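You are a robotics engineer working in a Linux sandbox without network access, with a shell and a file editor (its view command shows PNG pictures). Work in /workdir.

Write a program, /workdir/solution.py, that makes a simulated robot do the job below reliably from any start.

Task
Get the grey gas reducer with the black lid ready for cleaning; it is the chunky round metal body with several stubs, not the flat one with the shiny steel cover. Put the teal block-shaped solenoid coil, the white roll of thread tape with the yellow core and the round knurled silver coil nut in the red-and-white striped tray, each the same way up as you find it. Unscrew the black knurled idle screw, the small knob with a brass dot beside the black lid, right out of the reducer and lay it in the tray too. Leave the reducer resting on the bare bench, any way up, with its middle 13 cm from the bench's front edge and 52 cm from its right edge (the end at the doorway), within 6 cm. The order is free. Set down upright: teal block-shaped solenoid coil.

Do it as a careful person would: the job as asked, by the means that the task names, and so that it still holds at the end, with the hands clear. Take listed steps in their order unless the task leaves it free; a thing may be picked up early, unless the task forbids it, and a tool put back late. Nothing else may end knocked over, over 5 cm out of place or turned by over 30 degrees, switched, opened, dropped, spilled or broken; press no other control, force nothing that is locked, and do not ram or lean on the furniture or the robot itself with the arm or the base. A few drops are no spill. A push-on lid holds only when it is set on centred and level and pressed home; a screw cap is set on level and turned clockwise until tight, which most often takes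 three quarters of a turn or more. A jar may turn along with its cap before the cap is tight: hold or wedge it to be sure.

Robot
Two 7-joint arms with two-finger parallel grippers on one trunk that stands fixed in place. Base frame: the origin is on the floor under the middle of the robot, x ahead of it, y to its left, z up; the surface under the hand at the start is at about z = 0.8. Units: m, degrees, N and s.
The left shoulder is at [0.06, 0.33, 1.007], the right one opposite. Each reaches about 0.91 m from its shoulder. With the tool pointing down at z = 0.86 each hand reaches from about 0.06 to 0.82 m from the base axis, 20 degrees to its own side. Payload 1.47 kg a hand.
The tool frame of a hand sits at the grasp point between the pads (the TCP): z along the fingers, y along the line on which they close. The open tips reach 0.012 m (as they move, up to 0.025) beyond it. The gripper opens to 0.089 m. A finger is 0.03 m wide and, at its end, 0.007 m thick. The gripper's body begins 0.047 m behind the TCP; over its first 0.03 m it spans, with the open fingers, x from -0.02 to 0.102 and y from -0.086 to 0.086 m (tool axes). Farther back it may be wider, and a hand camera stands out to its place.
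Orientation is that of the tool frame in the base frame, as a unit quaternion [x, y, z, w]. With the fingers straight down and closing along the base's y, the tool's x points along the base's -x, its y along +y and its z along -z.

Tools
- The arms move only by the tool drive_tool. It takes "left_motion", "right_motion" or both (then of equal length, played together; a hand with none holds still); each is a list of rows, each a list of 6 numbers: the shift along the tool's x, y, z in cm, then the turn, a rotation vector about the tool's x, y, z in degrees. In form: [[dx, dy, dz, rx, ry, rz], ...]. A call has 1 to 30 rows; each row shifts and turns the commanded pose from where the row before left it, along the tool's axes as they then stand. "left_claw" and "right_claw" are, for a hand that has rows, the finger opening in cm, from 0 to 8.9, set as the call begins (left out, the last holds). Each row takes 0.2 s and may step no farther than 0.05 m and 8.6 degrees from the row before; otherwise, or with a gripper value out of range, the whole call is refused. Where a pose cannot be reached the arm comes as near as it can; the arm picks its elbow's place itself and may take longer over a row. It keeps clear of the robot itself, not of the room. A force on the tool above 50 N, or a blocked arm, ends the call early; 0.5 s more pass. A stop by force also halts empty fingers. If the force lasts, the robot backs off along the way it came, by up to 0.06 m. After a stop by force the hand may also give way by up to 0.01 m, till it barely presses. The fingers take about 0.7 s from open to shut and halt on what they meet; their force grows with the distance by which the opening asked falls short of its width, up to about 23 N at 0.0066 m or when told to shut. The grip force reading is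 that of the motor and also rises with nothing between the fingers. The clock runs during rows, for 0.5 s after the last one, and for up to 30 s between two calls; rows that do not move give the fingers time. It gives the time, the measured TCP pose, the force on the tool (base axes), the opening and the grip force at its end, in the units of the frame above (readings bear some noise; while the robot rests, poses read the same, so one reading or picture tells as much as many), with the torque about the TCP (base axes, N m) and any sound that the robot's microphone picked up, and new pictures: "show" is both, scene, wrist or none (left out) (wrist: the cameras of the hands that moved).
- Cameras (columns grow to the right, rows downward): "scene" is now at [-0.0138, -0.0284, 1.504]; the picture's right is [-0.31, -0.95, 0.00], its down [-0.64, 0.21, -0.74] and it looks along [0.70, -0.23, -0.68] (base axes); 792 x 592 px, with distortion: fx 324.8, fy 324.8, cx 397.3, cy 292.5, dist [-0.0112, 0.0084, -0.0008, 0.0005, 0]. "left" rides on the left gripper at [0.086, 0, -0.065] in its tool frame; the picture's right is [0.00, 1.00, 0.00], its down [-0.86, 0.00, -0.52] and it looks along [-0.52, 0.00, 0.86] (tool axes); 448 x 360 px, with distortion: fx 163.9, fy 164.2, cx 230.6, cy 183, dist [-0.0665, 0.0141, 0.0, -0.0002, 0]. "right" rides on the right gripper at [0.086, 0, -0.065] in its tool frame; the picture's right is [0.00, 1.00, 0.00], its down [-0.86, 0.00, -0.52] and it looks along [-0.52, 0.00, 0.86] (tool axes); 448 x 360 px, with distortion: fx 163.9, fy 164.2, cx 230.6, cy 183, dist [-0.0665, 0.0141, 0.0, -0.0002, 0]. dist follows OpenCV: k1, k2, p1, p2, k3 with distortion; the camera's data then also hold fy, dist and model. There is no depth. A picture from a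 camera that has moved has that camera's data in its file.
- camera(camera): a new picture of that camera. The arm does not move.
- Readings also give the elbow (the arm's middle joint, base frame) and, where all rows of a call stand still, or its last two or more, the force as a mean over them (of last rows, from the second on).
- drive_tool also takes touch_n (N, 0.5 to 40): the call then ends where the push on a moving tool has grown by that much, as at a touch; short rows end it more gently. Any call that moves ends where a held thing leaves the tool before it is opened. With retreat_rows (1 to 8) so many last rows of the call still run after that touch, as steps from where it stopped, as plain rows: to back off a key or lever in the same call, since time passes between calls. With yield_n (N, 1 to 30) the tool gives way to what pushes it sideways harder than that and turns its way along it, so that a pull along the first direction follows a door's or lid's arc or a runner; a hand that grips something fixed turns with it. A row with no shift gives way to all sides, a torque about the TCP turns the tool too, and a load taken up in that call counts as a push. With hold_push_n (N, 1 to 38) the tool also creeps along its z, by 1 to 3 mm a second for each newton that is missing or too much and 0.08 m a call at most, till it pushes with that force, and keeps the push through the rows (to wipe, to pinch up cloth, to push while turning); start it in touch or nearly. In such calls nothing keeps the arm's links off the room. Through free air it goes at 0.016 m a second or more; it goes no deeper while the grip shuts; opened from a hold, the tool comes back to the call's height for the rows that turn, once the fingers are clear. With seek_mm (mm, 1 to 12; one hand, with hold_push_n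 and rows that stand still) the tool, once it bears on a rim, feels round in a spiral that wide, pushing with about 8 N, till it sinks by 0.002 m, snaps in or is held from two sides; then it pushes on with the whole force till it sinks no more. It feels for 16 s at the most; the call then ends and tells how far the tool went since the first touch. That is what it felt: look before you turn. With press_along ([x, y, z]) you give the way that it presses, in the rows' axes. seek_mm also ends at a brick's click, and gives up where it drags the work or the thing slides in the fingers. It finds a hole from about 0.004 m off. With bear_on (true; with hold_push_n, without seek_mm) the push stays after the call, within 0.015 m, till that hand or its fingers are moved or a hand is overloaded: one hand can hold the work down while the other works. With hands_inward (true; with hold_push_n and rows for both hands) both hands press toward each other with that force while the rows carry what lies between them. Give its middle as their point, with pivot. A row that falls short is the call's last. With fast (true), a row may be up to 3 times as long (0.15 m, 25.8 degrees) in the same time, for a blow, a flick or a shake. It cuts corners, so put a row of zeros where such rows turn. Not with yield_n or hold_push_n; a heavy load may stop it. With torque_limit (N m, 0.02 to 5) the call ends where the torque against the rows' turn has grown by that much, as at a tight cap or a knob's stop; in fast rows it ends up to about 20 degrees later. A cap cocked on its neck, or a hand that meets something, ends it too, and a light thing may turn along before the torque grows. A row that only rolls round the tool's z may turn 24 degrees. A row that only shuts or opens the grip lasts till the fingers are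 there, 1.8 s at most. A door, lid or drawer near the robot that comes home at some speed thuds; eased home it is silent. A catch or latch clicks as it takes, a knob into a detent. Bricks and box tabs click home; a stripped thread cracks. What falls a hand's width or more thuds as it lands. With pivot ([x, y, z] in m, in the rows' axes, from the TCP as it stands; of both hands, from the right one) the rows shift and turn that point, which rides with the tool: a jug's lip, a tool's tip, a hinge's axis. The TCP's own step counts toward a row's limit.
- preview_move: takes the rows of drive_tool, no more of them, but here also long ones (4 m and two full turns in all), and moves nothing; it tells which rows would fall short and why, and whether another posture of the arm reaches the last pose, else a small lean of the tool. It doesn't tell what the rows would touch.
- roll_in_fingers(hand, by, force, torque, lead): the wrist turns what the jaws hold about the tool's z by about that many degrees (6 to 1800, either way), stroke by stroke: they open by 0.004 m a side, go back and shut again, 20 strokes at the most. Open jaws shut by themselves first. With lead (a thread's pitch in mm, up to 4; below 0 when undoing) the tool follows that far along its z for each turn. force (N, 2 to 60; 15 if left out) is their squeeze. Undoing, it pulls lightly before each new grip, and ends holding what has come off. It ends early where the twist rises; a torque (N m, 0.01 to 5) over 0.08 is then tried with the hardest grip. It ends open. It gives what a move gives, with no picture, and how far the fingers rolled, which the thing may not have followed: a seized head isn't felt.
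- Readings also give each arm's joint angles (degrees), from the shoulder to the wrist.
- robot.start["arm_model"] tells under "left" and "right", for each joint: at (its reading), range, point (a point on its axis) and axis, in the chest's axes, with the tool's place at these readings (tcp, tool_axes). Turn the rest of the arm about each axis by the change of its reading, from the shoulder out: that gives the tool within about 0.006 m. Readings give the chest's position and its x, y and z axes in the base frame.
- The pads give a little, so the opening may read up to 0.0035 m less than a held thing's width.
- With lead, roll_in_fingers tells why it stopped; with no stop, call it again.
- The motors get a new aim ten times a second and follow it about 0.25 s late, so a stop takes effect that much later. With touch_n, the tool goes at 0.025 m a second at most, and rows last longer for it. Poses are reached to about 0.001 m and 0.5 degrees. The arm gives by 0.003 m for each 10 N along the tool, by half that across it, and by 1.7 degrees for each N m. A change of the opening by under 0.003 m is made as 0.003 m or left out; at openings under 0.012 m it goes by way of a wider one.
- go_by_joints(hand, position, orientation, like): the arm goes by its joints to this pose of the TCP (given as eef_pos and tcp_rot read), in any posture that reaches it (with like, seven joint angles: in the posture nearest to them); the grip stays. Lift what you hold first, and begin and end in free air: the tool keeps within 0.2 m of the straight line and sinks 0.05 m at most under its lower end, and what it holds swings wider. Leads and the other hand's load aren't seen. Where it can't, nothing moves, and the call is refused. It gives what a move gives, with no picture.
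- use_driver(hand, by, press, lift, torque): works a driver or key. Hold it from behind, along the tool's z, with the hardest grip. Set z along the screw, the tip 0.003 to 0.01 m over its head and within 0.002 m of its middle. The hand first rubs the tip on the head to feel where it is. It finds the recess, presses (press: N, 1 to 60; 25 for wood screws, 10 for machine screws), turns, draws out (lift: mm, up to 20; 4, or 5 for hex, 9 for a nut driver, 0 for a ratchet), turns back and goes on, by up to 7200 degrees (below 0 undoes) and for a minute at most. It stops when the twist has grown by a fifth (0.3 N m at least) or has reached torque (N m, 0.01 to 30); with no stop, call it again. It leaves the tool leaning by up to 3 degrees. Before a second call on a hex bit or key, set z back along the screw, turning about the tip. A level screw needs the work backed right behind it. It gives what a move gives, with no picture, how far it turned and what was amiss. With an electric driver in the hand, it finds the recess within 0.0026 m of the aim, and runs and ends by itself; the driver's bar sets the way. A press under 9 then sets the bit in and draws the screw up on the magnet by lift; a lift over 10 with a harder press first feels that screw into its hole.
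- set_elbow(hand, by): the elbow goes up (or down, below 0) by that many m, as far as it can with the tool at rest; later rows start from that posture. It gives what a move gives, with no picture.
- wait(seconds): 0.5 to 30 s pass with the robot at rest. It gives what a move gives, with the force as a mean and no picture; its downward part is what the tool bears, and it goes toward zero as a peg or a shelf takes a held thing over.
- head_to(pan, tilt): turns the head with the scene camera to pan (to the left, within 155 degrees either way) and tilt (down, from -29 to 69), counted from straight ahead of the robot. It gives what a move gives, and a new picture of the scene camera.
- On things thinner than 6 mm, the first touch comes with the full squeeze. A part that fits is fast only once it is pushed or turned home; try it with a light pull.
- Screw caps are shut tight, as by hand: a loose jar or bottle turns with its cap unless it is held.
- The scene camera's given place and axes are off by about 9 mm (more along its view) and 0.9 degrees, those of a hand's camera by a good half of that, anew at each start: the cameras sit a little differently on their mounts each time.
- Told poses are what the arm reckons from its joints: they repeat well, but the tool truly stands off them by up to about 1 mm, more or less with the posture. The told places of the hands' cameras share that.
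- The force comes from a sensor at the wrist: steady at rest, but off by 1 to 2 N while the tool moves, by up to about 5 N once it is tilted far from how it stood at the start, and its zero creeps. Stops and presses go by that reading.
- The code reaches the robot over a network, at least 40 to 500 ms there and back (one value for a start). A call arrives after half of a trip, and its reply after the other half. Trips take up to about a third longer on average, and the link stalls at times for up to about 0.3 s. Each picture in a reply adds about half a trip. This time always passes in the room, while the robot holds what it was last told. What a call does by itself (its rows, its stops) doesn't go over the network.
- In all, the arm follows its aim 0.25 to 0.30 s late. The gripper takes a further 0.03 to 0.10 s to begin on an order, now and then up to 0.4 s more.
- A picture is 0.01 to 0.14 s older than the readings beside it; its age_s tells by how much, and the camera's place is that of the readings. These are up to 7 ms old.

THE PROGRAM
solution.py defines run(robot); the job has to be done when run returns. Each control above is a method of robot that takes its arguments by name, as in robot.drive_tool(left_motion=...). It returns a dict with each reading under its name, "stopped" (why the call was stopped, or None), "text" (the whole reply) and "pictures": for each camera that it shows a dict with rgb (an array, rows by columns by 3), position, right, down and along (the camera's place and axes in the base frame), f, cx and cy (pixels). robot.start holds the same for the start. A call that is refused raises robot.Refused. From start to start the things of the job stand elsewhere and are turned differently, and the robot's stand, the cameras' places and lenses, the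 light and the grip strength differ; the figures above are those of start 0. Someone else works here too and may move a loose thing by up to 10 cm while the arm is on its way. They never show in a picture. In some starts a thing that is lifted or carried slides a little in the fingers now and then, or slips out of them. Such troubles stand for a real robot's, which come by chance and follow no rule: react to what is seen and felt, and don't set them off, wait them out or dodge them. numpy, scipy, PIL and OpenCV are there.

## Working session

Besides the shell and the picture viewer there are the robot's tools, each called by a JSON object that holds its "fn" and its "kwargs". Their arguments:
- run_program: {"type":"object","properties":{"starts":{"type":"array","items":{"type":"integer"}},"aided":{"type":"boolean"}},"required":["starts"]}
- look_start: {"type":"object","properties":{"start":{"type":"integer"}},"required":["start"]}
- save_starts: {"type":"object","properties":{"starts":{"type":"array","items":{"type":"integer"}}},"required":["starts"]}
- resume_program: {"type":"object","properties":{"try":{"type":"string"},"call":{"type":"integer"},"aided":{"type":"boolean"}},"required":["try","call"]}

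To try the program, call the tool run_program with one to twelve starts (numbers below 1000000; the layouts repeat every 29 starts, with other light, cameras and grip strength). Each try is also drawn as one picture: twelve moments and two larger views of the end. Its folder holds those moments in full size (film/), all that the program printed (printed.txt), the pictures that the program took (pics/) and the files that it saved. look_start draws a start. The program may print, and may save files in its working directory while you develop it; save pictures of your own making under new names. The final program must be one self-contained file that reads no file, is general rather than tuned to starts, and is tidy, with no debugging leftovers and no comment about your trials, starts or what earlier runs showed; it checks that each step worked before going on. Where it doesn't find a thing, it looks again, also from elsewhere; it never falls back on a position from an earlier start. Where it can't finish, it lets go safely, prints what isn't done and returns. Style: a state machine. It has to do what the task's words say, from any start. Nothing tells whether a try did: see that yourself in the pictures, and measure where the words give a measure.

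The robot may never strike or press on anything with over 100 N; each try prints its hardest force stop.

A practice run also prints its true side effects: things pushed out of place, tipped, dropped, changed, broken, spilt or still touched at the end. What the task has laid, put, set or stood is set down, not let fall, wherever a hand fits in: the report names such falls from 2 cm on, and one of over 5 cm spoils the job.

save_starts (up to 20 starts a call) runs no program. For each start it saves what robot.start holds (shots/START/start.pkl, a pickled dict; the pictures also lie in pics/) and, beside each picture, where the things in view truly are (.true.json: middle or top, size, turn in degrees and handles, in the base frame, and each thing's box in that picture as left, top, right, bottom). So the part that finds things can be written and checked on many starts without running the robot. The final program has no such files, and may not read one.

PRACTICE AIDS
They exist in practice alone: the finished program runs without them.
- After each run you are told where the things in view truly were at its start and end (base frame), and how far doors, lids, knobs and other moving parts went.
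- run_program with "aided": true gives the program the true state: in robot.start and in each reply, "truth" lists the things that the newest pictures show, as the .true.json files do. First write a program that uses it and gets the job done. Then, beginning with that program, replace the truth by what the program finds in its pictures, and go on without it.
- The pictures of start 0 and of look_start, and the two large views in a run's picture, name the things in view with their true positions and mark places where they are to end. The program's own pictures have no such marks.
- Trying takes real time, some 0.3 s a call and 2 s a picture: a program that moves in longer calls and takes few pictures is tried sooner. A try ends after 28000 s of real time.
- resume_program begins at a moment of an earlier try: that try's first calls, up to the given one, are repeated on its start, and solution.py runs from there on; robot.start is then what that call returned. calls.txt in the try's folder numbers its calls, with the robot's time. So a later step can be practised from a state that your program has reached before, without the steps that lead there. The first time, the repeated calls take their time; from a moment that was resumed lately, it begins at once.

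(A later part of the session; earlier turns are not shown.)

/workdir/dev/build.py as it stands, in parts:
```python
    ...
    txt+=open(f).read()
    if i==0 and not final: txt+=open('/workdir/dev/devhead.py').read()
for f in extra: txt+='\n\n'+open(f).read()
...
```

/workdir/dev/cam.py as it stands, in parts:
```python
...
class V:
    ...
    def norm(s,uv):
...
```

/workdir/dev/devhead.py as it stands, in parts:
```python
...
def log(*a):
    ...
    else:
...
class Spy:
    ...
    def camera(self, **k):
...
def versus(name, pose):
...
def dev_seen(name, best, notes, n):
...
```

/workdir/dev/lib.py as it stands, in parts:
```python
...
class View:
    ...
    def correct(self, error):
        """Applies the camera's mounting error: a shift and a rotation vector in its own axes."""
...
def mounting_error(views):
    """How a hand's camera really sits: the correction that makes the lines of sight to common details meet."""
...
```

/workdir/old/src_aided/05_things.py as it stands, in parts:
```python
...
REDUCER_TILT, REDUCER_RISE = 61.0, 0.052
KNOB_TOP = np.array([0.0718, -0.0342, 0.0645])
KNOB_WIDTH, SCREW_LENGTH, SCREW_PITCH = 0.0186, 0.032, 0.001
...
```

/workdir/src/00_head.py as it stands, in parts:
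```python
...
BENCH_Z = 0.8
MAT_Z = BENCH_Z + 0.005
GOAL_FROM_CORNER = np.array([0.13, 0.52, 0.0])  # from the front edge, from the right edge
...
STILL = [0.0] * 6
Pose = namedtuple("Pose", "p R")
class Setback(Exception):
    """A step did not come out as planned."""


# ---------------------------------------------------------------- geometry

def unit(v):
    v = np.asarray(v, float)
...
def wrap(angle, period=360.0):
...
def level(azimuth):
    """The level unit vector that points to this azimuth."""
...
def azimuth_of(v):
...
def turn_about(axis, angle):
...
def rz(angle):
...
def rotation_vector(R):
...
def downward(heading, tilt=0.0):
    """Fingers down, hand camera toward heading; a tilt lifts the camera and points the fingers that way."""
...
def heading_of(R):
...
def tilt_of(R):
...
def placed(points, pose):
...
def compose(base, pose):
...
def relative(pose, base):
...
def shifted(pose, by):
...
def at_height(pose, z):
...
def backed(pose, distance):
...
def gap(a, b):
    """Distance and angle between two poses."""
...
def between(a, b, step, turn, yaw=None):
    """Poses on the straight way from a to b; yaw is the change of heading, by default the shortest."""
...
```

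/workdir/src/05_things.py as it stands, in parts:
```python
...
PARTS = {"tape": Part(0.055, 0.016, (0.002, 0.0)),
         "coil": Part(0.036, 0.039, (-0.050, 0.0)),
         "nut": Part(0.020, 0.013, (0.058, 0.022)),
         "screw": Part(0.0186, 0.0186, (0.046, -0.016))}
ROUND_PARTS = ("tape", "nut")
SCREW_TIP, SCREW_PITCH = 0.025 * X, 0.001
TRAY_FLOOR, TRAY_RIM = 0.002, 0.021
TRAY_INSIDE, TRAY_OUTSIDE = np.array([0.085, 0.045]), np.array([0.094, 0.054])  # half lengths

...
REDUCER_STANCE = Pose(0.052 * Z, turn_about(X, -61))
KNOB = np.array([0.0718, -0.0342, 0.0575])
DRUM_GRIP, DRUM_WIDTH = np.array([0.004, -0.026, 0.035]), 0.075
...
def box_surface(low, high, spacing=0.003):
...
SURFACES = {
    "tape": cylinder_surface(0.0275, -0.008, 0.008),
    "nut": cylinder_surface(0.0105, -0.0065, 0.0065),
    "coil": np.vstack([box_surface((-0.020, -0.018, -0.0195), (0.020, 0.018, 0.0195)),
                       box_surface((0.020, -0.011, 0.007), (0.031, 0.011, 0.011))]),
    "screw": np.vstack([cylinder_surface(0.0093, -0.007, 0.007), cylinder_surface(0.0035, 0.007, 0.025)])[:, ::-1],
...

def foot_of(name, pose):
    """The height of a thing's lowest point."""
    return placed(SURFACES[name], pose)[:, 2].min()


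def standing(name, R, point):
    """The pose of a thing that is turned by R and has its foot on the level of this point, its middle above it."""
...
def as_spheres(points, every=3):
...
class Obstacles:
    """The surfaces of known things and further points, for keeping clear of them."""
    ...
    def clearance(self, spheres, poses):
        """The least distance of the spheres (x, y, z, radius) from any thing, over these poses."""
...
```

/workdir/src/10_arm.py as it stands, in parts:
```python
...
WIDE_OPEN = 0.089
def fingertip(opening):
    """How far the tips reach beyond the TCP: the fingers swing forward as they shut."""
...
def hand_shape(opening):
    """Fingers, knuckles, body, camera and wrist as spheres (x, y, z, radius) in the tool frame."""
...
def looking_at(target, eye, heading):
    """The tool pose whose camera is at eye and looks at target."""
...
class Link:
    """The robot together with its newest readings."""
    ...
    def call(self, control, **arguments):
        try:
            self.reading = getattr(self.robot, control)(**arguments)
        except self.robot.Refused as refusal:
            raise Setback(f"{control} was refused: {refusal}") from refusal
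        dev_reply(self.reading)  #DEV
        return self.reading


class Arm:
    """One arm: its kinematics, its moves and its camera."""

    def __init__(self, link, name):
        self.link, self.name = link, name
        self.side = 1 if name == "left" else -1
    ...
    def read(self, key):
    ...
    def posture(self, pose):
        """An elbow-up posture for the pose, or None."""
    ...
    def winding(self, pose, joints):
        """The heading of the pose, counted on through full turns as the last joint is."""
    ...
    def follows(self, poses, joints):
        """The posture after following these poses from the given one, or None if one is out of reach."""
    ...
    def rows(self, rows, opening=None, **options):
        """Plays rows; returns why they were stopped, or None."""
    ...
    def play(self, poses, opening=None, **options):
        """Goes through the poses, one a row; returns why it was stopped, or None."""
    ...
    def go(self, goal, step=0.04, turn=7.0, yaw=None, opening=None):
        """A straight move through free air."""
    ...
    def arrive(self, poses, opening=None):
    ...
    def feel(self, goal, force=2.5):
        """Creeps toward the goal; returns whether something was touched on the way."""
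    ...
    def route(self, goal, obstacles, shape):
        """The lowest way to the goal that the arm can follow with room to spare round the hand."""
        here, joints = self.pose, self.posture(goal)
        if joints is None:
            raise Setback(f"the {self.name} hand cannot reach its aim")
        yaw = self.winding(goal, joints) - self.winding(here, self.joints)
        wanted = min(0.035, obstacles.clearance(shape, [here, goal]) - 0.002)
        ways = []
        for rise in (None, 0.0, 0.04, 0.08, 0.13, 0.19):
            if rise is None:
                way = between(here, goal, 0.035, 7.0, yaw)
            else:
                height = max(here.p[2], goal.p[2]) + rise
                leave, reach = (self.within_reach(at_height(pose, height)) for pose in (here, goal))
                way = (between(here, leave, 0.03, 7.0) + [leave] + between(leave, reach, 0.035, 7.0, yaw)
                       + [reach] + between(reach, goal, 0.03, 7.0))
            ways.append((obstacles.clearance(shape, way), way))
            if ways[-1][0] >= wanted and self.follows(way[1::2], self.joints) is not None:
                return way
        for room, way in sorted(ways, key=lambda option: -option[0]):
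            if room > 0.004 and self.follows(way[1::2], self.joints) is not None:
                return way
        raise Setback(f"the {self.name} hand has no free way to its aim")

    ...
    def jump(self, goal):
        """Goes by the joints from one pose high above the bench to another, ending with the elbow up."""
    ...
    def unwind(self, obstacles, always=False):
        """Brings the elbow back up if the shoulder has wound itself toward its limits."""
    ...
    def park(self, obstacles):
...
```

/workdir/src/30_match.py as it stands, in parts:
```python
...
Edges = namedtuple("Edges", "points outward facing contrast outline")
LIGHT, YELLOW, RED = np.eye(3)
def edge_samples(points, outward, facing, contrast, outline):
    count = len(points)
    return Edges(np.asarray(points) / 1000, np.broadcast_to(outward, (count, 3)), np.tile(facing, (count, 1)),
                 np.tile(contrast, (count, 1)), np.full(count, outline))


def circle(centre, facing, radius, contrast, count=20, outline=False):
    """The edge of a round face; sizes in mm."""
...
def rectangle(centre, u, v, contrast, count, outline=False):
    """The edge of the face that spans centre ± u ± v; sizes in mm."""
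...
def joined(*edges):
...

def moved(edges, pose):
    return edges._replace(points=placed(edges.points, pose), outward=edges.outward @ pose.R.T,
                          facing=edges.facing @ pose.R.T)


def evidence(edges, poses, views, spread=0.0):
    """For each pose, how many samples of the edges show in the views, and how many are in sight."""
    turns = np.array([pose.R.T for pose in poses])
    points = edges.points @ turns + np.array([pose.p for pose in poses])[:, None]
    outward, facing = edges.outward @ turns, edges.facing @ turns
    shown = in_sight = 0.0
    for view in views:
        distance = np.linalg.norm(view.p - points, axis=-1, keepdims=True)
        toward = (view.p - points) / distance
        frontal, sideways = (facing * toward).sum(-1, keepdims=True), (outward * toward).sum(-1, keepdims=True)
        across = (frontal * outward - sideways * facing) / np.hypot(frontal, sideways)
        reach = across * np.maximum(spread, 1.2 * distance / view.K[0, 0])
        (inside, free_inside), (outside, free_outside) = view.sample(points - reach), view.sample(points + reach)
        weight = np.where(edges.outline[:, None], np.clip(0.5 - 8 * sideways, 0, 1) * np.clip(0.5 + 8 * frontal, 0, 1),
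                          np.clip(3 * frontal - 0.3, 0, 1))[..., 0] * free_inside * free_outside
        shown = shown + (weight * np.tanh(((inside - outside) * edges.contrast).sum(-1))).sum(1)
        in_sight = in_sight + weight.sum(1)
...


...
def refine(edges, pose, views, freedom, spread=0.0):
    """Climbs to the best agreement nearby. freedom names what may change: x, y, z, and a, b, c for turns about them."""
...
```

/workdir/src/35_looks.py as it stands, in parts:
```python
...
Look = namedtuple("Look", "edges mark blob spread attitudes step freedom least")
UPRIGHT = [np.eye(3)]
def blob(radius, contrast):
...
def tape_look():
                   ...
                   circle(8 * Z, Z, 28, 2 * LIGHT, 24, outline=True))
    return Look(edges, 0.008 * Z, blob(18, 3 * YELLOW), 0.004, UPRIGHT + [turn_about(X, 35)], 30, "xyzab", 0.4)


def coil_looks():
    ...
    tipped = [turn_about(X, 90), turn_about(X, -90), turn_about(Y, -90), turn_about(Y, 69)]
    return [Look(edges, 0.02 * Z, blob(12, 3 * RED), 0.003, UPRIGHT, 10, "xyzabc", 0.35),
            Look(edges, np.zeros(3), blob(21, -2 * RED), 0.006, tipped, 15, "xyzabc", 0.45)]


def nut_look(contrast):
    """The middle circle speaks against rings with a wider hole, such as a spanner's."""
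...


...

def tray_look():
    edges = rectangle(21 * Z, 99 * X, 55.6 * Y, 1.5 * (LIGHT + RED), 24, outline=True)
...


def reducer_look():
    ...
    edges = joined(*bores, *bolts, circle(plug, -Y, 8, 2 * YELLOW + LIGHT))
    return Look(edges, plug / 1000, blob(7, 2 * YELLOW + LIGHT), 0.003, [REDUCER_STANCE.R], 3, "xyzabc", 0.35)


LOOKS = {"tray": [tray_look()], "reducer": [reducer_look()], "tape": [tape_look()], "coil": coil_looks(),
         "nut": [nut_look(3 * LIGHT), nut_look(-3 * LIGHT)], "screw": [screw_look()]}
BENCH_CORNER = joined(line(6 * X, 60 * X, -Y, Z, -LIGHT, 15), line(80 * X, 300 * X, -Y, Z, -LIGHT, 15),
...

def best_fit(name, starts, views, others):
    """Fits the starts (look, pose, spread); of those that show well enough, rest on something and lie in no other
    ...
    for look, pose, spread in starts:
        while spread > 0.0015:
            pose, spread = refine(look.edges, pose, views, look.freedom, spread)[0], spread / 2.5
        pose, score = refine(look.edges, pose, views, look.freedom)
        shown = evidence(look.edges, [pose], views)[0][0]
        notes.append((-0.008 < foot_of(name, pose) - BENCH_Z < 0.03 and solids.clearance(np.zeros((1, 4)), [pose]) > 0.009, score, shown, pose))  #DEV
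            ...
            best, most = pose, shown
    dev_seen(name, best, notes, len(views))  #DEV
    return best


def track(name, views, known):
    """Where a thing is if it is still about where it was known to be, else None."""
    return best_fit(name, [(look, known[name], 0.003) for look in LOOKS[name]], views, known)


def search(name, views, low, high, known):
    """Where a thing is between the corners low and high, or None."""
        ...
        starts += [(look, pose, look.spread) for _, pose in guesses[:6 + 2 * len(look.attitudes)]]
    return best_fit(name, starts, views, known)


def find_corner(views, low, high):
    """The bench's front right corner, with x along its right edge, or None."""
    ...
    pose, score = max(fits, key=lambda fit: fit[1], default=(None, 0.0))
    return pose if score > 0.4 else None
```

View /workdir/dev/m.png

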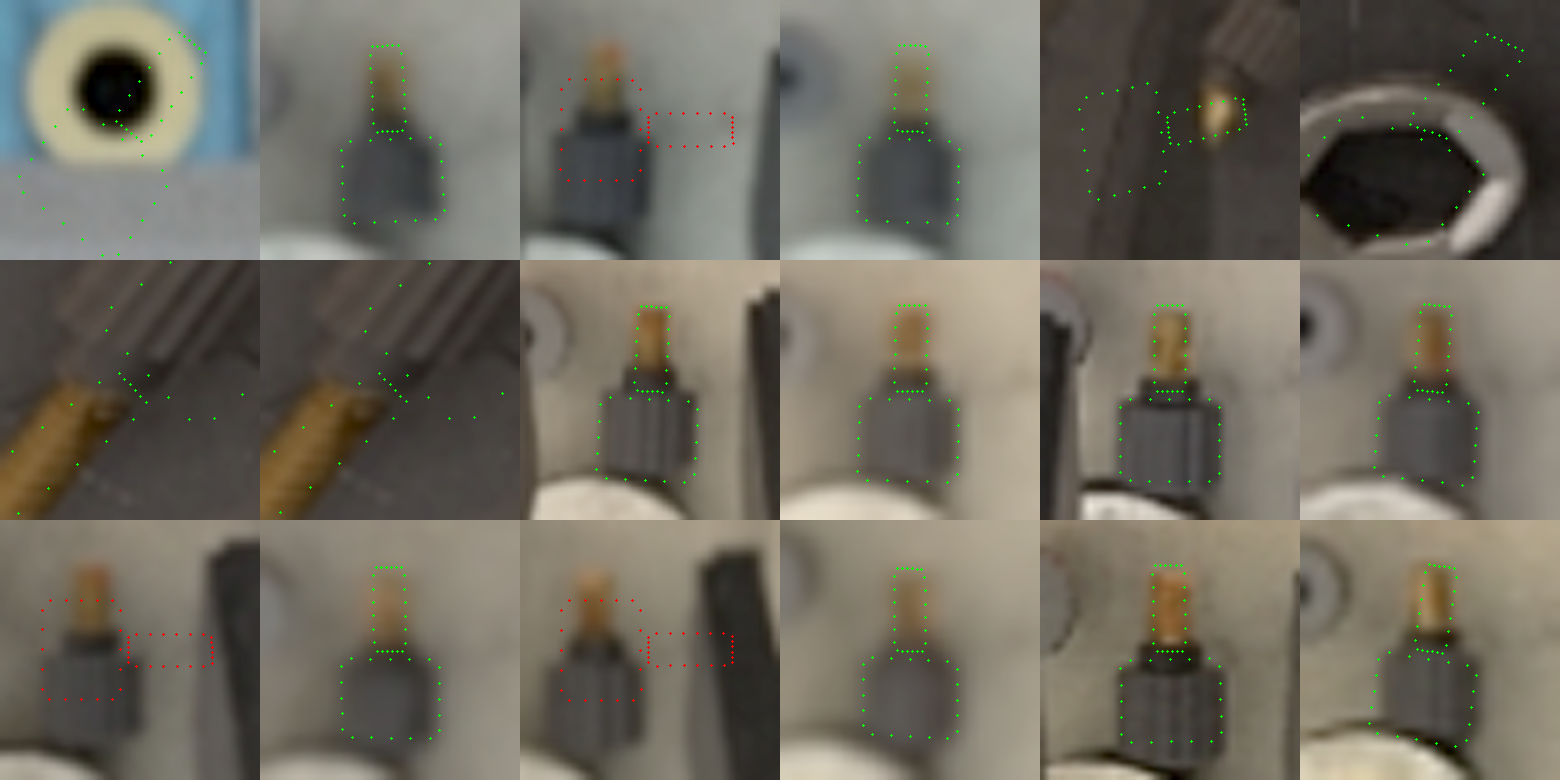

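```bash
cd /workdir && python3 - <<'EOF'
s=open('src/30_match.py').read()
s=s.replace('''    return Edges(np.asarray(points) / 1000, np.broadcast_to(outward, (count, 3)), np.tile(facing, (count, 1)),
                 np.tile(contrast, (count, 1)), np.full(count, outline))''','''    vectors = (np.broadcast_to(vector, (count, 3)) for vector in (outward, facing, contrast))
    return Edges(np.asarray(points) / 1000, *vectors, np.full(count, outline))''')
i=s.index('def moved'); j=s.index('def evidence')
moved=s[i:j]; s=s[:i]+s[j:]
open('src/30_match.py','w').write(s)
t=open('dev/tr.py').read()
if 'def moved' not in t: open('dev/tr.py','w').write(t+moved)

s=open('src/35_looks.py').read()
i=s.index('def nut_look'); j=s.index('def tray_look')
s=s[:i]+'''def nut_looks():
    """Light on a dark ground, where the middle circle speaks against a spanner's ring, or dark in the tray."""
    top = 6.5 * Z
    hole, foot = circle(top, Z, 3.7, -3 * LIGHT), circle(-top, -Z, 11, -3 * LIGHT, 24, outline=True)
    light = joined(hole, circle(top, Z, 7.2, 1.5 * LIGHT, 10), circle(top, Z, 11, 3 * LIGHT, 24))
    dark = joined(hole, circle(top, Z, 11, -3 * LIGHT, 24, outline=True),
                  foot._replace(outward=foot.facing, facing=foot.outward))
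    return [Look(light, top / 1000, light, 0.002, UPRIGHT, 360, "xyz", 0.5),
            Look(dark, np.zeros(3), blob(11, -3 * LIGHT), 0.004, UPRIGHT, 360, "xyz", 0.45)]


def screw_look(knob):
    edges = joined(rectangle((0, 0, 0), 7.5 * X, 9.3 * Y, knob, 5), rectangle(18.3 * X, 6.3 * X, 3.3 * Y, 4 * YELLOW, 7))
    return Look(edges, 0.0183 * X, blob(4, 4 * YELLOW), 0.003, UPRIGHT, 15, "xyzc", 0.4)


'''+s[j:]
s=s.replace('"nut": [nut_look(3 * LIGHT), nut_look(-3 * LIGHT)], "screw": [screw_look()]','"nut": nut_looks(), "screw": [screw_look(-3 * LIGHT), screw_look(3 * LIGHT)]')
s=s.replace('30, "xyzab", 0.4)','30, "xyzab", 0.5)').replace('10, "xyzabc", 0.35)','10, "xyzabc", 0.45)').replace('3, "xyzabc", 0.35)','3, "xyzabc", 0.43)')
s=s.replace('''        while spread > 0.0015:
            pose, spread = refine(look.edges, pose, views, look.freedom, spread)[0], spread / 2.5
        pose, score = refine(look.edges, pose, views, look.freedom)
''','''        freedom = [way for way in look.freedom if len(views) > 1 or way in "xyc"]  # one view tells no height
        while spread > 0.0015:
            pose, spread = refine(look.edges, pose, views, freedom, spread)[0], spread / 2.5
        pose, score = refine(look.edges, pose, views, freedom)
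''')
s=s.replace('''    dev_seen(name, best, notes, len(views))  #DEV
    return best
''','''    dev_seen(name, best, notes, len(views))  #DEV
    return None if best is None else settled(name, best)
''')
s=s.replace('''def best_fit(''','''def settled(name, pose):
    """The pose without a slight lean that is only noise, and not sunk into the bench."""
    if tilt_of(pose.R) < 12:
        yaw = azimuth_of(pose.R[:, 0])
        pose = Pose(pose.p, rz(yaw % 180 if name == "tray" else yaw))
    return pose if name == "reducer" else shifted(pose, max(BENCH_Z - foot_of(name, pose), 0.0) * Z)


def best_fit(''')
s=s.replace('return pose if score > 0.4 else None','return pose if score > 0.3 else None')
open('src/35_looks.py','w').write(s)

s=open('src/05_things.py').read()
s=s.replace('np.array([0.085, 0.045]), np.array([0.094, 0.054])','np.array([0.085, 0.044]), np.array([0.096, 0.056])')
s=s.replace('KNOB = np.array([0.0718, -0.0342, 0.0575])','KNOB_TOP = np.array([0.0718, -0.0342, 0.0645])')
s=s.replace('SCREW_TIP, SCREW_PITCH = 0.025 * X, 0.001\n','KNOB_HALF, SCREW_TIP, THREAD_LENGTH = 0.007, 0.025, 0.011\n')
s=s.replace('''

def foot_of(''','''# What the hands keep away from, as seen from the bench's corner: the clutter at its back and the door post.
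SURROUNDINGS = np.vstack([box_surface((0.66, 0.0, 0.0), (0.661, 1.0, 0.5), 0.02),
                          box_surface((0.45, -0.1, 0.0), (0.66, 0.0, 0.6), 0.02)])


def foot_of(''')
open('src/05_things.py','w').write(s)
EOF
cat > src/40_plan.py <<'EOF'


# ---------------------------------------------------------------- planning

Grasp = namedtuple("Grasp", "arm pose opening")
# A thing in the fingers: its surface in the tool frame, and the tool's pose in the frame of the thing as it will rest.
Hold = namedtuple("Hold", "name width load tool")
GRASP_PLAY, RELEASE_PLAY = 0.020, 0.007  # by how much the fingers stand wider than a thing
HOVER = 0.075
KNOB_DEPTH = 0.017  # from the TCP to the top of the knob while it is screwed in


def is_upright(pose):
    return tilt_of(pose.R) < 1


def in_tray(pose, tray):
    return bool((abs(relative(pose, tray).p[:2]) < TRAY_INSIDE).all())


def hold_of(name, pose, tool, width):
    return Hold(name, width, placed(SURFACES[name], relative(pose, tool)), relative(tool, pose))


def drawn_screw(width):
    """The screw as it comes out of the reducer. It is laid down tip first, leaning, and sinks onto its side."""
    middle = KNOB_DEPTH - THREAD_LENGTH + KNOB_HALF
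    load = placed(SURFACES["screw"], Pose(middle * Z, turn_about(Y, -90)))
    tip = Pose(SCREW_TIP * X + (0.002 - PARTS["screw"].height / 2) * Z, downward(0, 40))
    return Hold("screw", width, load, backed(tip, middle + SCREW_TIP))


def knob_grip(reducer, roll):
    return compose(reducer, Pose(KNOB_TOP + KNOB_DEPTH * Z, downward(0) @ rz(20 + roll)))


def drum_grip(reducer):
    return compose(reducer, Pose(DRUM_GRIP, downward(0)))


def above_bench(hand, pose):
    body = hand[hand[:, 2] < -0.04]
    return (placed(body[:, :3], pose)[:, 2] - body[:, 3]).min() > MAT_Z + 0.005


def seated(name, pose, R, opening):
    """The tool pose, turned by R, that has the part as deep between the pads as the ground allows, both as it lies
    and once it is upright; and by how much the pads reach past its middle."""
    part = PARTS[name]
    aside = np.linspace(-0.013, 0.013, 27)
    depth = np.full(len(aside), 0.013)
    for up, height in ((R[2], pose.p[2] - foot_of(name, pose)), ((pose.R.T @ R)[2], part.height / 2)):
        corners = 0.015 * abs(up[0]) + aside * up[0] + (opening / 2 + 0.007) * abs(up[1])
        depth = np.minimum(depth, (height - 0.002 - corners) / -up[2])
    reach = np.minimum(depth, 0.015 - abs(aside))
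    best = np.argmax(reach - 0.01 * abs(aside))
    return Pose(pose.p - R @ [aside[best], 0, fingertip(part.width) - depth[best]], R), reach[best]


def part_grasps(name, pose, arms, obstacles):
    """The grasps that have room round a part, the best first."""
    opening = PARTS[name].width + GRASP_PLAY
    if name in ROUND_PARTS:
        headings = range(0, 360, 15)
    elif is_upright(pose):
        headings = (0, 180)
    else:
        headings, opening = (0, 90, 180, 270), opening + 0.022  # room for the terminals
    hand, options = hand_shape(opening), []
    for heading, tilt in itertools.product(headings, (0, 15, 30, 45) if is_upright(pose) else range(-20, 75, 10)):
        R = pose.R @ downward(heading, tilt)
        lean = 180 - tilt_of(R)
        if lean > 75:
            continue
        tool, reach = seated(name, pose, R, opening)
        room = obstacles.clearance(hand, [backed(tool, back) for back in (0.0, 0.012, 0.025, 0.05, HOVER)])
        for arm in arms:
            twist = abs(wrap(heading_of(R) - arm.bearing(tool)))
            if reach > 0.002 and room > 0.001 and twist < 160 and above_bench(hand, tool):
                cost = (0.0002 * (abs(tilt) + lean) + 0.00005 * twist + 0.012 * (arm.side > 0)
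                        - min(room, 0.025) - 2 * min(reach, 0.006))
                options.append((cost, Grasp(arm, tool, opening)))
    return [grasp for _, grasp in sorted(options, key=lambda option: option[0])]


def places(name, ground, wanted, limits, attitudes, obstacles):
    """Poses with room for a thing on the level of ground, within limits of it and near wanted, each with a cost."""
    steps = np.arange(-36, 37) * 0.004
    grid = np.add(wanted, np.stack(np.meshgrid(steps, steps), -1).reshape(-1, 2))
    grid = grid[(abs(grid) <= limits).all(1)]
    body, found, points = as_spheres(SURFACES[name]), [], 0
    upright = [standing(name, ground.R @ attitude, np.zeros(3)) for attitude in attitudes]
    for offset in grid[np.argsort(np.linalg.norm(grid - wanted, axis=1))]:
        poses = [shifted(pose, placed(np.append(offset, 0), ground)) for pose in upright]
        rooms = [obstacles.clearance(body, [pose]) for pose in (poses[:1] if name in ROUND_PARTS else poses)]
        found += [(pose, 0.15 * np.linalg.norm(offset - wanted) - min(room, 0.005))
                  for pose, room in zip(poses, itertools.cycle(rooms)) if room > 0.003]
        points += max(rooms) > 0.003
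        if points == 24:
            break
    return found


def tray_places(name, tray, obstacles):
    part, turns = PARTS[name], range(0, 360, 15 if name in ROUND_PARTS else 90)
    return places(name, shifted(tray, TRAY_FLOOR * Z), part.slot, TRAY_INSIDE - part.width / 2,
                  [rz(turn) for turn in turns], obstacles)


def bench_places(name, goal, obstacles):
    """Places on the bare bench round the goal: for the reducer, or for standing a part up."""
    if name == "reducer":
        return places(name, goal, (0, 0), (0.025, 0.036), [rz(turn) @ REDUCER_STANCE.R for turn in (198, 183, 213)],
                      obstacles)
    return places(name, goal, (0.04, -0.04), (0.08, 0.14), [rz(turn) for turn in range(0, 360, 30)], obstacles)


def carry_way(arm, start, joints, release, hold, obstacles):
    """The lowest clear way from start to a pose above the release, or None."""
    end = arm.posture(release)
    if end is None:
        return None
    step, turn, lowest = (0.012, 3.0, 0.015) if hold.name == "reducer" else (0.02, 5.0, 0.028)
    straight = [start] + between(start, release, step, turn, arm.winding(release, end) - arm.winding(start, joints))
    feet = np.array([placed(hold.load, pose)[:, 2].min() for pose in straight]) - MAT_Z
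    sinking = np.clip(1 - np.arange(len(straight)) / max(len(straight) / 2, 4), 0, 1)
    shape = np.vstack([hand_shape(hold.width), as_spheres(hold.load)])
    for lift in np.arange(lowest, 0.12, 0.008):
        rises = lift + max(feet[0] - lift, 0) * sinking - feet
        way = [shifted(pose, rise * Z) for pose, rise in zip(straight, rises)]
        if obstacles.clearance(shape, way[:1]) < 0.001 and lift > lowest + 0.02:
            return None
        if obstacles.clearance(shape, way[:3]) > 0.002 and obstacles.clearance(shape, way[3:] or way) > 0.007:
            way = between(start, way[0], step / 2.5, turn) + way
            return None if arm.follows(way[::2] + [release], joints) is None else way
    return None


def plan_carry(arm, start, joints, hold, targets, obstacles):
    """The pose at which the held thing rests at the best of the targets and the way there, or None."""
    hand, options = hand_shape(hold.width + RELEASE_PLAY), []
    for target, cost in targets:
        release = compose(target, hold.tool)
        heading = heading_of(release.R)
        room = obstacles.clearance(hand, [release, shifted(release, 0.02 * Z)])
        if room > 0 and abs(wrap(heading - arm.bearing(release))) < 160 and above_bench(hand, release):
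            turn = 0 if hold.name == "reducer" else abs(wrap(heading - heading_of(start.R)))
            options.append((cost - min(room, 0.008) + 0.00001 * turn, release))
    tried = Counter()
    for _, release in sorted(options, key=lambda option: option[0]):
        heading = round(heading_of(release.R))
        tried[heading] += 1
        way = carry_way(arm, start, joints, release, hold, obstacles) if tried[heading] <= 2 else None
        if way:
            return release, way
    return None


def plan_grasp(name, pose, arms, targets, obstacles):
    """The best grasp from which the part can be taken to one of the targets, or None."""
    for grasp in part_grasps(name, pose, arms, obstacles)[:40]:
        joints = grasp.arm.follows([grasp.pose], grasp.arm.posture(backed(grasp.pose, HOVER)))
        hold = hold_of(name, pose, grasp.pose, grasp.opening - GRASP_PLAY)
        if joints is not None and plan_carry(grasp.arm, grasp.pose, joints, hold, targets, obstacles):
            return grasp
    return None
EOF
cat > src/50_job.py <<'EOF'


# ---------------------------------------------------------------- the job

class State(Enum):
    SURVEY = auto()
    CHOOSE = auto()
    SEARCH = auto()
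    APPROACH_PART = auto()
    PICK_PART = auto()
    APPROACH_SCREW = auto()
    UNSCREW = auto()
    GRIP_REDUCER = auto()
    CARRY = auto()
    SET_DOWN = auto()
    RECOVER = auto()
    INSPECT = auto()
    FINISH = auto()
    DONE = auto()


TASKS = {"tape": "the thread tape is not in the tray, the right way up",
         "coil": "the solenoid coil does not stand upright in the tray",
         "nut": "the coil nut is not in the tray, the right way up",
         "screw": "the idle screw does not lie in the tray",
         "reducer": "the reducer does not rest at its place on the bare bench"}
MOST_TRIES, MOST_SETBACKS, MOST_STROKES = 8, 25, 90
# The right camera's round over the bench, mirrored for the left: what it looks at, from where, the hand's heading.
SURVEY = [((0.42, -0.15), (0.34, -0.16, 1.20), 170), ((0.58, -0.02), (0.42, -0.08, 1.12), 150),
          ((0.60, 0.00), (0.50, 0.08, 1.12), 100), ((0.55, -0.02), (0.58, 0.06, 1.13), 50),
          ((0.52, -0.05), (0.66, -0.04, 1.14), 0), ((0.56, -0.02), (0.62, -0.17, 1.12), -45),
          ((0.58, -0.02), (0.52, -0.21, 1.10), -85), ((0.62, 0.0), (0.60, -0.08, 1.15), 10)]
WORK_AREA = np.array([0.25, -0.45]), np.array([0.92, 0.42])


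class Job:
    def __init__(self, robot):
        self.link = Link(robot)
        self.right, self.left = Arm(self.link, "right"), Arm(self.link, "left")
        self.arm = self.right
        self.corner = None  # of the bench
        self.known = {}  # where each thing was last known to be
        self.doubtful = set()  # the things that may no longer be there
        self.snags = []  # where the fingers met something unknown
        self.task = self.grasp = self.view = self.hold = self.release = None
        self.strokes, self.screw_is_out, self.inspected = 0, False, False
        self.tries, self.postponed, self.searches, self.counts = Counter(), Counter(), Counter(), Counter()

    def run(self):
        state = State.SURVEY
        while state is not State.DONE:
            log(state.name, self.task or '')  #DEV
            try:
                state = getattr(self, state.name.lower())()
            except Setback as setback:
                log('SETBACK', setback)  #DEV
                self.counts["setbacks"] += 1
                over = state is State.FINISH or self.counts["setbacks"] > MOST_SETBACKS + 3
                state = State.DONE if over else State.RECOVER
        for task in self.pending():
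            print(f"Not done: {TASKS[task]}.")

    # what is known

    @property
    def goal(self):
        return compose(self.corner, Pose(GOAL_FROM_CORNER, np.eye(3)))

    def sure(self):
        return {name: pose for name, pose in self.known.items() if name not in self.doubtful}

    def obstacles(self, *without):
        surroundings = [] if self.corner is None else [placed(SURROUNDINGS, self.corner)]
        return Obstacles({name: pose for name, pose in self.known.items() if name not in without},
                         surroundings + self.snags)

    def is_done(self, name):
        sure = self.sure()
        if name not in sure or "tray" not in sure or self.corner is None:
            return False
        pose = sure[name]
        if name == "reducer":
            return np.linalg.norm((pose.p - self.goal.p)[:2]) < 0.045 and foot_of(name, pose) < BENCH_Z + 0.008
        return is_upright(pose) and in_tray(pose, sure["tray"]) and foot_of(name, pose) < BENCH_Z + 0.011

    def pending(self):
        return [task for task in TASKS if not self.is_done(task)]

    def note(self, name, pose):
        """Records a sighting, or that the thing was not seen; returns whether it was."""
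        if pose is None:
            self.doubtful.add(name)
            return False
        if name == "tray" and name in self.known and gap(pose, self.known[name])[0] > 0.006:
            for part in [part for part in PARTS if part in self.known and in_tray(self.known[part], self.known[name])]:
                self.known[part] = compose(pose, relative(self.known[part], self.known[name]))
        self.known[name] = pose
        self.doubtful.discard(name)
        self.searches[name] = 0
        return True

    def see(self, name, *views):
        return self.note(name, track(name, self.known[name], views, self.sure()))

    # looking

    def use(self, arm):
        if arm is not self.arm:
            self.arm.park(self.obstacles())
            self.arm = arm
        return arm

    def travel(self, goal, opening=None):
        if self.hold:
            self.arm.travel(goal, self.obstacles(), load=as_spheres(self.hold.load))
        else:
            self.arm.unwind(self.obstacles())
            self.arm.travel(goal, self.obstacles(), opening)

    def look(self):
        return self.arm.look(self.hold.load if self.hold else None)

    def overview(self):
        """Pictures of the whole work area, each time from slightly other places; the first calibrate the camera."""
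        arm, views = self.arm, []
        mirror = np.array([1, -arm.side, 1])
        offset = 0.03 * level(100 * self.counts["overviews", arm]) if self.counts["overviews", arm] else 0.0
        self.counts["overviews", arm] += 1
        if arm.pose.p[2] < 1.05:
            self.travel(arm.ready, WIDE_OPEN)
        for target, eye, heading in SURVEY:
            pose = looking_at(mirror * (*target, MAT_Z), mirror * eye + offset, -arm.side * heading)
            if arm.posture(pose) is not None:
                arm.jump(pose)
                views.append(self.look())
        if arm.camera_error is None:
            arm.camera_error = mounting_error(views)
            for view in views:
                view.correct(arm.camera_error)
        return views

    def look_round(self, point, attempt=0):
        """Pictures of a place on the bench from several sides."""
        bearing = azimuth_of(point - self.arm.shoulder)
        sides = bearing - self.arm.side * (np.array([-120, -40, 40, 120]) + (0, 25, -15)[attempt % 3])
        return self.look_from(np.append(point[:2], MAT_Z + 0.01), [(side, 0.13, 0.16, side) for side in sides])

    def look_at_reducer(self, attempt=0):
        """Pictures of the reducer from the side of its stubs."""
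        reducer = self.known["reducer"]
        yaw, wider = azimuth_of(reducer.R[:, 0]), 1 + 0.15 * attempt
        return self.look_from(reducer.p, [(yaw + side, wider * reach, wider * height, yaw + heading)
                                          for side, reach, height, heading
                                          in ((10, 0.17, 0.20, -25), (85, 0.12, 0.24, -5), (55, 0.17, 0.17, -5))])

    def look_from(self, point, viewpoints):
        """Pictures from those viewpoints (side, distance, height, heading) that the hand can get to, or near to."""
        arm, views, obstacles = self.arm, [], self.obstacles()
        shape = np.vstack([hand_shape(WIDE_OPEN)] + ([as_spheres(self.hold.load)] if self.hold else []))
        for side, distance, height, heading in viewpoints:
            inward = unit((arm.shoulder - point) * [1, 1, 0])
            eyes = (point + distance * level(side) + (height + higher) * Z + nearer * inward
                    for nearer, higher in itertools.product((0.0, 0.05, 0.1, 0.16), (0.0, 0.04, 0.09)))
            poses = (looking_at(point, eye, heading) for eye in eyes)
            pose = next((pose for pose in poses if obstacles.clearance(shape, [pose]) > 0.03
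                         and arm.posture(pose) is not None), None)
            try:
                if pose is not None:
                    self.travel(pose, WIDE_OPEN)
                    views.append(self.look())
            except NoWay:
                log('   no way to viewpoint', side)  #DEV
                continue
        if len(views) < 2:
            raise Setback("too few viewpoints could be reached")
        return views

    # the states

    def survey(self):
        """Finds the bench's corner and all things that are not surely known."""
        self.counts["surveys"] += 1
        if self.counts["surveys"] == 1:
            self.left.jump(self.left.rest)
        self.use(self.right)
        views = self.overview()
        for name in LOOKS:
            if name not in self.sure() and (name != "screw" or self.screw_is_out):
                self.note(name, search(name, views, *WORK_AREA, self.sure()))
        if self.corner is None and "tray" in self.known:
            self.corner = find_corner(views, np.array([0.2, -0.8]), self.known["tray"].p[:2])
        return State.CHOOSE

    def choose(self):
        """Picks the next task, and first has whatever it needs looked for."""
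        if self.counts["setbacks"] > MOST_SETBACKS:
            return State.FINISH
        if self.corner is None:
            return State.SURVEY if self.counts["surveys"] < 4 else State.FINISH
        if any(self.searches[name] < 2 + self.postponed[name] for name in self.doubtful):
            return State.SEARCH
        if self.hold:
            return State.CARRY
        if "tray" in self.doubtful:
            self.postponed["tray"] += 1
            return State.CHOOSE if self.postponed["tray"] < 4 else State.FINISH
        open_tasks = [task for task in self.pending() if self.tries[task] < MOST_TRIES]
        if not open_tasks:
            return State.FINISH if self.inspected else State.INSPECT
        self.task = min(open_tasks, key=lambda task: self.postponed[task] + self.tries[task] // 4)
        self.tries[self.task] += 1
        self.inspected = False
        in_reducer = self.task == "screw" and not self.screw_is_out
        if ("reducer" if in_reducer else self.task) in self.doubtful:
            return self.postpone()
        if in_reducer:
            return State.APPROACH_SCREW
        return State.GRIP_REDUCER if self.task == "reducer" else State.APPROACH_PART

    def postpone(self):
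        log('   POSTPONE', self.task)  #DEV
        self.postponed[self.task] += 1
        self.snags = []
        return State.CHOOSE

    def search(self):
        """Looks for a doubtful thing round its last place, and every third time over the whole bench."""
        name = min((name for name in LOOKS if name in self.doubtful), key=lambda name: self.searches[name]
                   - self.postponed[name])
        attempt = self.searches[name]
        self.searches[name] += 1
        if name not in self.known or attempt % 3 == 2:
            views, area = self.overview(), WORK_AREA
        else:
            point = self.known[name].p
            if name == "reducer":
                self.use(self.arm if self.hold else self.right)
                views = self.look_at_reducer(1 + attempt % 3)
            else:
                views = self.look_round(point, attempt)
            area = point[:2] - 0.2, point[:2] + 0.2
        self.note(name, search(name, views, *area, self.sure()))
        return State.CHOOSE

    def targets(self, name, obstacles, on_bench):
        if on_bench:
            return bench_places(name, self.goal, obstacles)
        return tray_places(name, self.known["tray"], obstacles)

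    def approach_part(self):
        name, pose = self.task, self.known[self.task]
        obstacles = self.obstacles(name)
        for on_bench in (False,) if is_upright(pose) else (False, True):
            self.grasp = plan_grasp(name, pose, (self.right, self.left), self.targets(name, obstacles, on_bench),
                                    obstacles)
            if self.grasp:
                break
        else:
            return self.postpone()
        arm, tool, opening = self.grasp
        log('   plan', arm.name, tool.p.round(3), 'heading', round(heading_of(tool.R)), 'lean', round(180 - tilt_of(tool.R)), 'bench' * on_bench)  #DEV
        if self.use(arm).camera_error is None:
            self.overview()
        self.travel(backed(tool, HOVER), opening)
        self.view = self.look()
        return State.PICK_PART if self.follow_part(self.view) else State.CHOOSE

    def follow_part(self, *views):
        """Moves the grasp along with a fresh sighting of the part; returns whether it is still good."""
        before = self.known[self.task]
        if not self.see(self.task, *views):
            return False
        after, tool = self.known[self.task], self.grasp.pose
        turn = 0 if self.task in ROUND_PARTS else rotation_vector(after.R @ before.R.T)[2]
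        self.grasp = self.grasp._replace(pose=Pose(after.p + rz(turn) @ (tool.p - before.p), rz(turn) @ tool.R))
        return np.linalg.norm(after.p - before.p) < 0.01 and abs(turn) < 15

    def pick_part(self):
        arm, name, part = self.arm, self.task, PARTS[self.task]
        arm.go(backed(self.grasp.pose, part.height + 0.012), step=0.02)
        view = self.look()
        if not (self.follow_part(view) and self.follow_part(self.view, view)):
            arm.go(backed(self.grasp.pose, HOVER), step=0.02)
            return State.CHOOSE
        tool, opening = self.grasp.pose, self.grasp.opening
        arm.go(backed(tool, part.height + 0.006), step=0.02)
        self.doubtful.add(name)
        if arm.feel(tool):
            log('   early', (gap(arm.pose, tool)[0] * 1000).round(1), arm.force)  #DEV
            if gap(arm.pose, tool)[0] > 0.35 * part.height:
                tips = np.outer((-1, 1), (opening / 2 + 0.004) * Y) + fingertip(opening) * Z
                self.snags.append(placed(tips, arm.pose))
                raise Setback(f"the fingers met something on their way down to the {name}")
            arm.go(backed(arm.pose, 0.002))
        width = arm.grip(part.width - 0.010)
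        log('   width', width, arm.force)  #DEV
        if not part.width - 0.004 < width < opening - GRASP_PLAY + 0.005:
            raise Setback(f"the fingers did not close on the {name}")
        return self.take(hold_of(name, self.known[name], arm.pose, width))

    def take(self, hold):
        self.hold, self.snags = hold, []
        self.known.pop(hold.name, None)
        self.doubtful.discard(hold.name)
        return State.CARRY

    def let_go(self):
        """Opens the fingers and takes them away from the thing, which is to be looked at before it counts."""
        arm, hold = self.arm, self.hold
        self.hold = None
        self.known[hold.name] = compose(arm.pose, relative(Pose(np.zeros(3), np.eye(3)), hold.tool))
        self.doubtful.add(hold.name)
        if hold.name == "reducer":
            arm.grip(WIDE_OPEN)
            arm.go(backed(arm.pose, 0.10), step=0.015)
        else:
            arm.grip(hold.width + RELEASE_PLAY)
            arm.go(shifted(arm.pose, HOVER * Z), step=0.015)

    def approach_screw(self):
        arm = self.use(self.right)
        views = self.look_at_reducer()
        if not self.see("reducer", *views):
            return State.CHOOSE
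        self.travel(backed(knob_grip(self.known["reducer"], 30), 0.06), PARTS["screw"].width + 0.0085)
        for roll, back in ((30, 0.06), (-30, 0.04), (30, 0.025)):
            arm.go(backed(knob_grip(self.known["reducer"], roll), back))
            views.append(self.look())
            if not self.see("reducer", views[-1]):
                raise Setback("the reducer is no longer where it was")
        if not self.see("reducer", *views[-4:]):
            raise Setback("the reducer is no longer where it was")
        grip = knob_grip(self.known["reducer"], 30)
        arm.go(backed(grip, 0.018))
        if arm.feel(grip) and gap(arm.pose, grip)[0] > 0.003:
            self.doubtful.add("reducer")
            raise Setback("the fingers met something on their way to the screw")
        return State.UNSCREW

    def unscrew(self):
        """Turns the knob a sixth of a turn at a time, and after each stroke tries whether it comes away."""
        arm, width = self.arm, PARTS["screw"].width
        grip = arm.pose
        for stroke in range(MOST_STROKES):
            rest = arm.force
            arm.rows([STILL] * 3 + [[0, 0, 0, 0, 0, -20]] * 3 + [[0, 0, -0.12, 0, 0, 0]] + [STILL] * 3, width - 0.009)
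            if stroke % 8 == 0 or stroke > 63: log('   stroke', stroke, ((arm.force - rest) @ arm.pose.R).round(1), arm.opening, ((arm.pose.p - grip.p) @ grip.R * 1000).round(1), versus('reducer', self.known['reducer']))  #DEV
            if abs(arm.opening - width) > 0.004:
                if stroke == 0 and self.strokes > 0 and arm.opening < width:
                    self.screw_is_out = True
                    self.known["screw"] = standing("screw", np.eye(3), at_height(grip, MAT_Z).p)
                    self.doubtful.add("screw")
                raise Setback("the fingers did not close on the knob")
            self.strokes += 1
            if self.comes_away(rest):
                self.screw_is_out = True
                self.take(drawn_screw(arm.opening))
                arm.go(backed(arm.pose, 0.03), step=0.005)
                return State.CARRY
            back = [Pose(grip.p, grip.R @ rz(roll)) for roll in (-60, -60, -40, -20, 0)]
            if arm.play(back, width + 0.0085):
                raise Setback("the fingers caught on the reducer")
        raise Setback("the screw does not come out")

    def comes_away(self, rest):
        """Pulls a little further each time until something holds against it."""
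        arm = self.arm
        for pull in (0.15, 0.15, 0.2):
            if (arm.force - rest) @ arm.pose.R[:, 2] > 0.8:
                return False
            arm.rows([[0, 0, -pull, 0, 0, 0]] + [STILL] * 3)
            log('   more', pull, ((arm.force - rest) @ arm.pose.R).round(1), arm.opening) if self.strokes > 64 or pull > 0.15 else None  #DEV
        return (arm.force - rest) @ arm.pose.R[:, 2] < 1.2 and arm.opening > PARTS["screw"].width - 0.004

    def grip_reducer(self):
        arm = self.use(self.right)
        views = self.look_at_reducer()
        if not self.see("reducer", *views):
            return State.CHOOSE
        self.travel(backed(drum_grip(self.known["reducer"]), 0.10), WIDE_OPEN)
        views.append(self.look())
        if not (self.see("reducer", views[-1]) and self.see("reducer", *views)):
            return State.CHOOSE
        grip = drum_grip(self.known["reducer"])
        arm.go(backed(grip, 0.075), step=0.02)
        self.doubtful.add("reducer")
        arm.feel(grip, 4.0)
        log('   short', (gap(arm.pose, grip)[0] * 1000).round(1), gap(arm.pose, grip)[1].round(1), arm.force, arm.joints)  #DEV
        if gap(arm.pose, grip)[0] > 0.005:
            raise Setback("the fingers did not get round the reducer")
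        width = arm.grip(0.05)
        log('   width', width, arm.force)  #DEV
        if abs(width - DRUM_WIDTH) > 0.007:
            raise Setback("the fingers did not close on the reducer")
        return self.take(hold_of("reducer", self.known["reducer"], arm.pose, width))

    def carry(self):
        """Takes the held thing low over the bench to above its place."""
        arm, hold, obstacles = self.arm, self.hold, self.obstacles()
        for on_bench in (True,) if hold.name == "reducer" or "tray" in self.doubtful else (False, True):
            plan = plan_carry(arm, arm.pose, arm.joints, hold, self.targets(hold.name, obstacles, on_bench), obstacles)
            if plan:
                break
        else:
            raise NoWay(f"no way was found to carry the {hold.name}")
        self.release, way = plan
        log('   carry', 'bench' * on_bench, 'foot %.3f' % placed(hold.load, way[-1])[:, 2].min(), 'heading', round(heading_of(self.release.R)), 'slot', (relative(compose(self.release, relative(Pose(np.zeros(3), np.eye(3)), hold.tool)), self.known['tray']).p * 1000).round())  #DEV
        dev_carry(self, way)  #DEV
        arm.arrive(way)
        if arm.opening < hold.width - 0.006:
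            raise Setback(f"the {hold.name} has slipped out")
        if on_bench:
            return State.SET_DOWN
        tray = track("tray", self.known["tray"], [self.look()], self.sure())
        if tray is None or gap(tray, self.known["tray"])[0] > 0.008:
            self.counts["tray moved"] += 1
            if self.counts["tray moved"] < 8:
                self.doubtful.add("tray")
                return State.CHOOSE
        return State.SET_DOWN

    def set_down(self):
        """Lowers the held thing until it touches, lets go and looks whether it rests there."""
        arm, name, above = self.arm, self.hold.name, self.arm.pose
        target = compose(self.release, relative(Pose(np.zeros(3), np.eye(3)), self.hold.tool))
        touched = arm.feel(shifted(self.release, -0.007 * Z), {"reducer": 9.0, "screw": 1.5}.get(name, 2.5))
        log('   down', touched, ((arm.pose.p - self.release.p) * 1000).round(1), arm.force, arm.opening)  #DEV
        early = touched and arm.pose.p[2] > self.release.p[2] + 0.014
        if early and name != "reducer" and not self.counts["blocked", name]:
            self.counts["blocked", name] += 1
            arm.go(above, step=0.01)
            self.doubtful |= {"tray"} | {part for part in PARTS if self.is_done(part)}
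            return State.CHOOSE
        self.let_go()
        self.known[name] = target
        self.see(name, self.look())
        return State.CHOOSE

    def recover(self):
        """Gets the hand into free air after a setback. What it still holds is set down where it is."""
        arm, hold = self.arm, self.hold
        log('   recover', arm.pose.p, arm.opening, arm.force, self.link.reading['stopped'])  #DEV
        if hold:
            if arm.opening > hold.width - 0.006 and not self.link.has_dropped:
                arm.feel(shifted(arm.pose, (BENCH_Z - 0.005 - placed(hold.load, arm.pose)[:, 2].min()) * Z),
                         9.0 if hold.name == "reducer" else 2.5)
            self.let_go()
        elif arm.pose.p[2] < 1.0:
            arm.grip(arm.opening + 0.012)
            arm.play(between(arm.pose, backed(arm.pose, 0.09), 0.02, 7.0))
        return State.CHOOSE

    def inspect(self):
        """Looks afresh at all that has been done."""
        self.inspected = True
        self.counts["inspections"] += 1
        if self.counts["inspections"] < 4:
            self.use(self.right)
            if self.is_done("reducer"):
                self.see("reducer", *self.look_at_reducer())
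            views = self.look_round(self.known["tray"].p)
            for name in ["tray"] + [part for part in PARTS if self.is_done(part)]:
                self.see(name, *views)
        return State.CHOOSE

    def finish(self):
        if self.hold:
            self.recover()
        self.arm.park(self.obstacles())
        return State.DONE


def run(robot):
    robot = Spy(robot)  #DEV
    Job(robot).run()
EOF
python3 - <<'EOF'
s=open('/workdir/src/00_head.py').read()
s=s.replace('''    """A step did not come out as planned."""
''','''    """A step did not come out as planned."""


class NoWay(Setback):
    """No move was found that gets a hand to its aim; nothing has moved."""
''')
open('/workdir/src/00_head.py','w').write(s)
s=open('/workdir/src/10_arm.py').read()
s=s.replace('raise Setback(f"the {self.name} hand cannot reach its aim")','raise NoWay(f"the {self.name} hand cannot reach its aim")').replace('raise Setback(f"the {self.name} hand has no free way','raise NoWay(f"the {self.name} hand has no free way')
s=s.replace('''        return self.reading


class Arm''','''        return self.reading

    @property
    def has_dropped(self):
        return "left the tool" in (self.reading.get("stopped") or "")


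class Arm''')
open('/workdir/src/10_arm.py','w').write(s)
s=open('/workdir/src/35_looks.py').read()
s=s.replace('''def track(name, views, known):
    """Where a thing is if it is still about where it was known to be, else None."""
    return best_fit(name, [(look, known[name], 0.003) for look in LOOKS[name]], views, known)''','''def track(name, pose, views, others):
    """Where a thing is if it is still about at this pose, else None."""
    return best_fit(name, [(look, pose, 0.003) for look in LOOKS[name]], views, others)''')
s=s.replace('def search(name, views, low, high, known):','def search(name, views, low, high, others):').replace('return best_fit(name, starts, views, known)','return best_fit(name, starts, views, others)')
open('/workdir/src/35_looks.py','w').write(s)
s=open('/workdir/dev/devhead.py').read()
s+='''

def dev_carry(job, way):
    pass
'''
open('/workdir/dev/devhead.py','w').write(s)
EOF
python3 dev/build.py lib && python3 dev/build.py && cat dev/t5.py
```

```text
/workdir/dev/lib.py 1564 lines
/workdir/solution.py 1564 lines
import sys,pickle,json,time; sys.path.insert(0,'dev')
from lib import *
import lib
class Fake:
    def __init__(s,n):
        s.start=pickle.load(open(f'shots/{n}/start.pkl','rb'))
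        s.start['truth']=sum([json.load(open(f'shots/{n}/pics/000_{c}.true.json'))['things'] for c in ('scene','left','right')],[])
for n in (0,1,6,26,22):
    lib.TRUTH.clear(); j=Job(Spy(Fake(n)))
    for name in ('tray','reducer',*PARTS): j.see(name,[])
    if n==0:
        for tg,eye,h in SURVEY:
            p=looking_at((*tg,MAT_Z),np.array(eye),h); print(p.p.round(3),p.R[:,2].round(2),np.round(j.right.posture(p)) if j.right.posture(p) is not None else None)
        print(j.right.posture(j.right.rest),j.left.posture(j.left.rest))
    for name in PARTS:
        t=time.time(); arm,g,tg=plan_part(name,j.known,(j.right,j.left))
        print(n,name,arm.name,g.p.round(3),round(heading_of(g.R)),round(np.degrees(np.arccos(-g.R[2,2]))),'turn',round(tg.yaw-j.known[name].yaw),(relative(spot_frame(tg),spot_frame(j.known['tray'])).p*1000).round(),round(wrap(tg.yaw-j.known['tray'].yaw)),'%.1fs'%(time.time()-t))
        j.known[name]=tg
    r=j.known['reducer']
    for nm,p in (('screw',screw_grip(r,0,30)),('screw',screw_grip(r,0,-30)),('sback',backed(screw_grip(r,0,30),0.06)),('drum',drum_grip(r)),('dback',backed(drum_grip(r),.1)),('lay',screw_release(j.known['tray'],j.right)),('goal',drum_grip(Spot(j.known['tray'].xy+[0,.24],.8,198)))):
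        q=j.right.posture(p); print('  ',nm,None if q is None else q.round())
```

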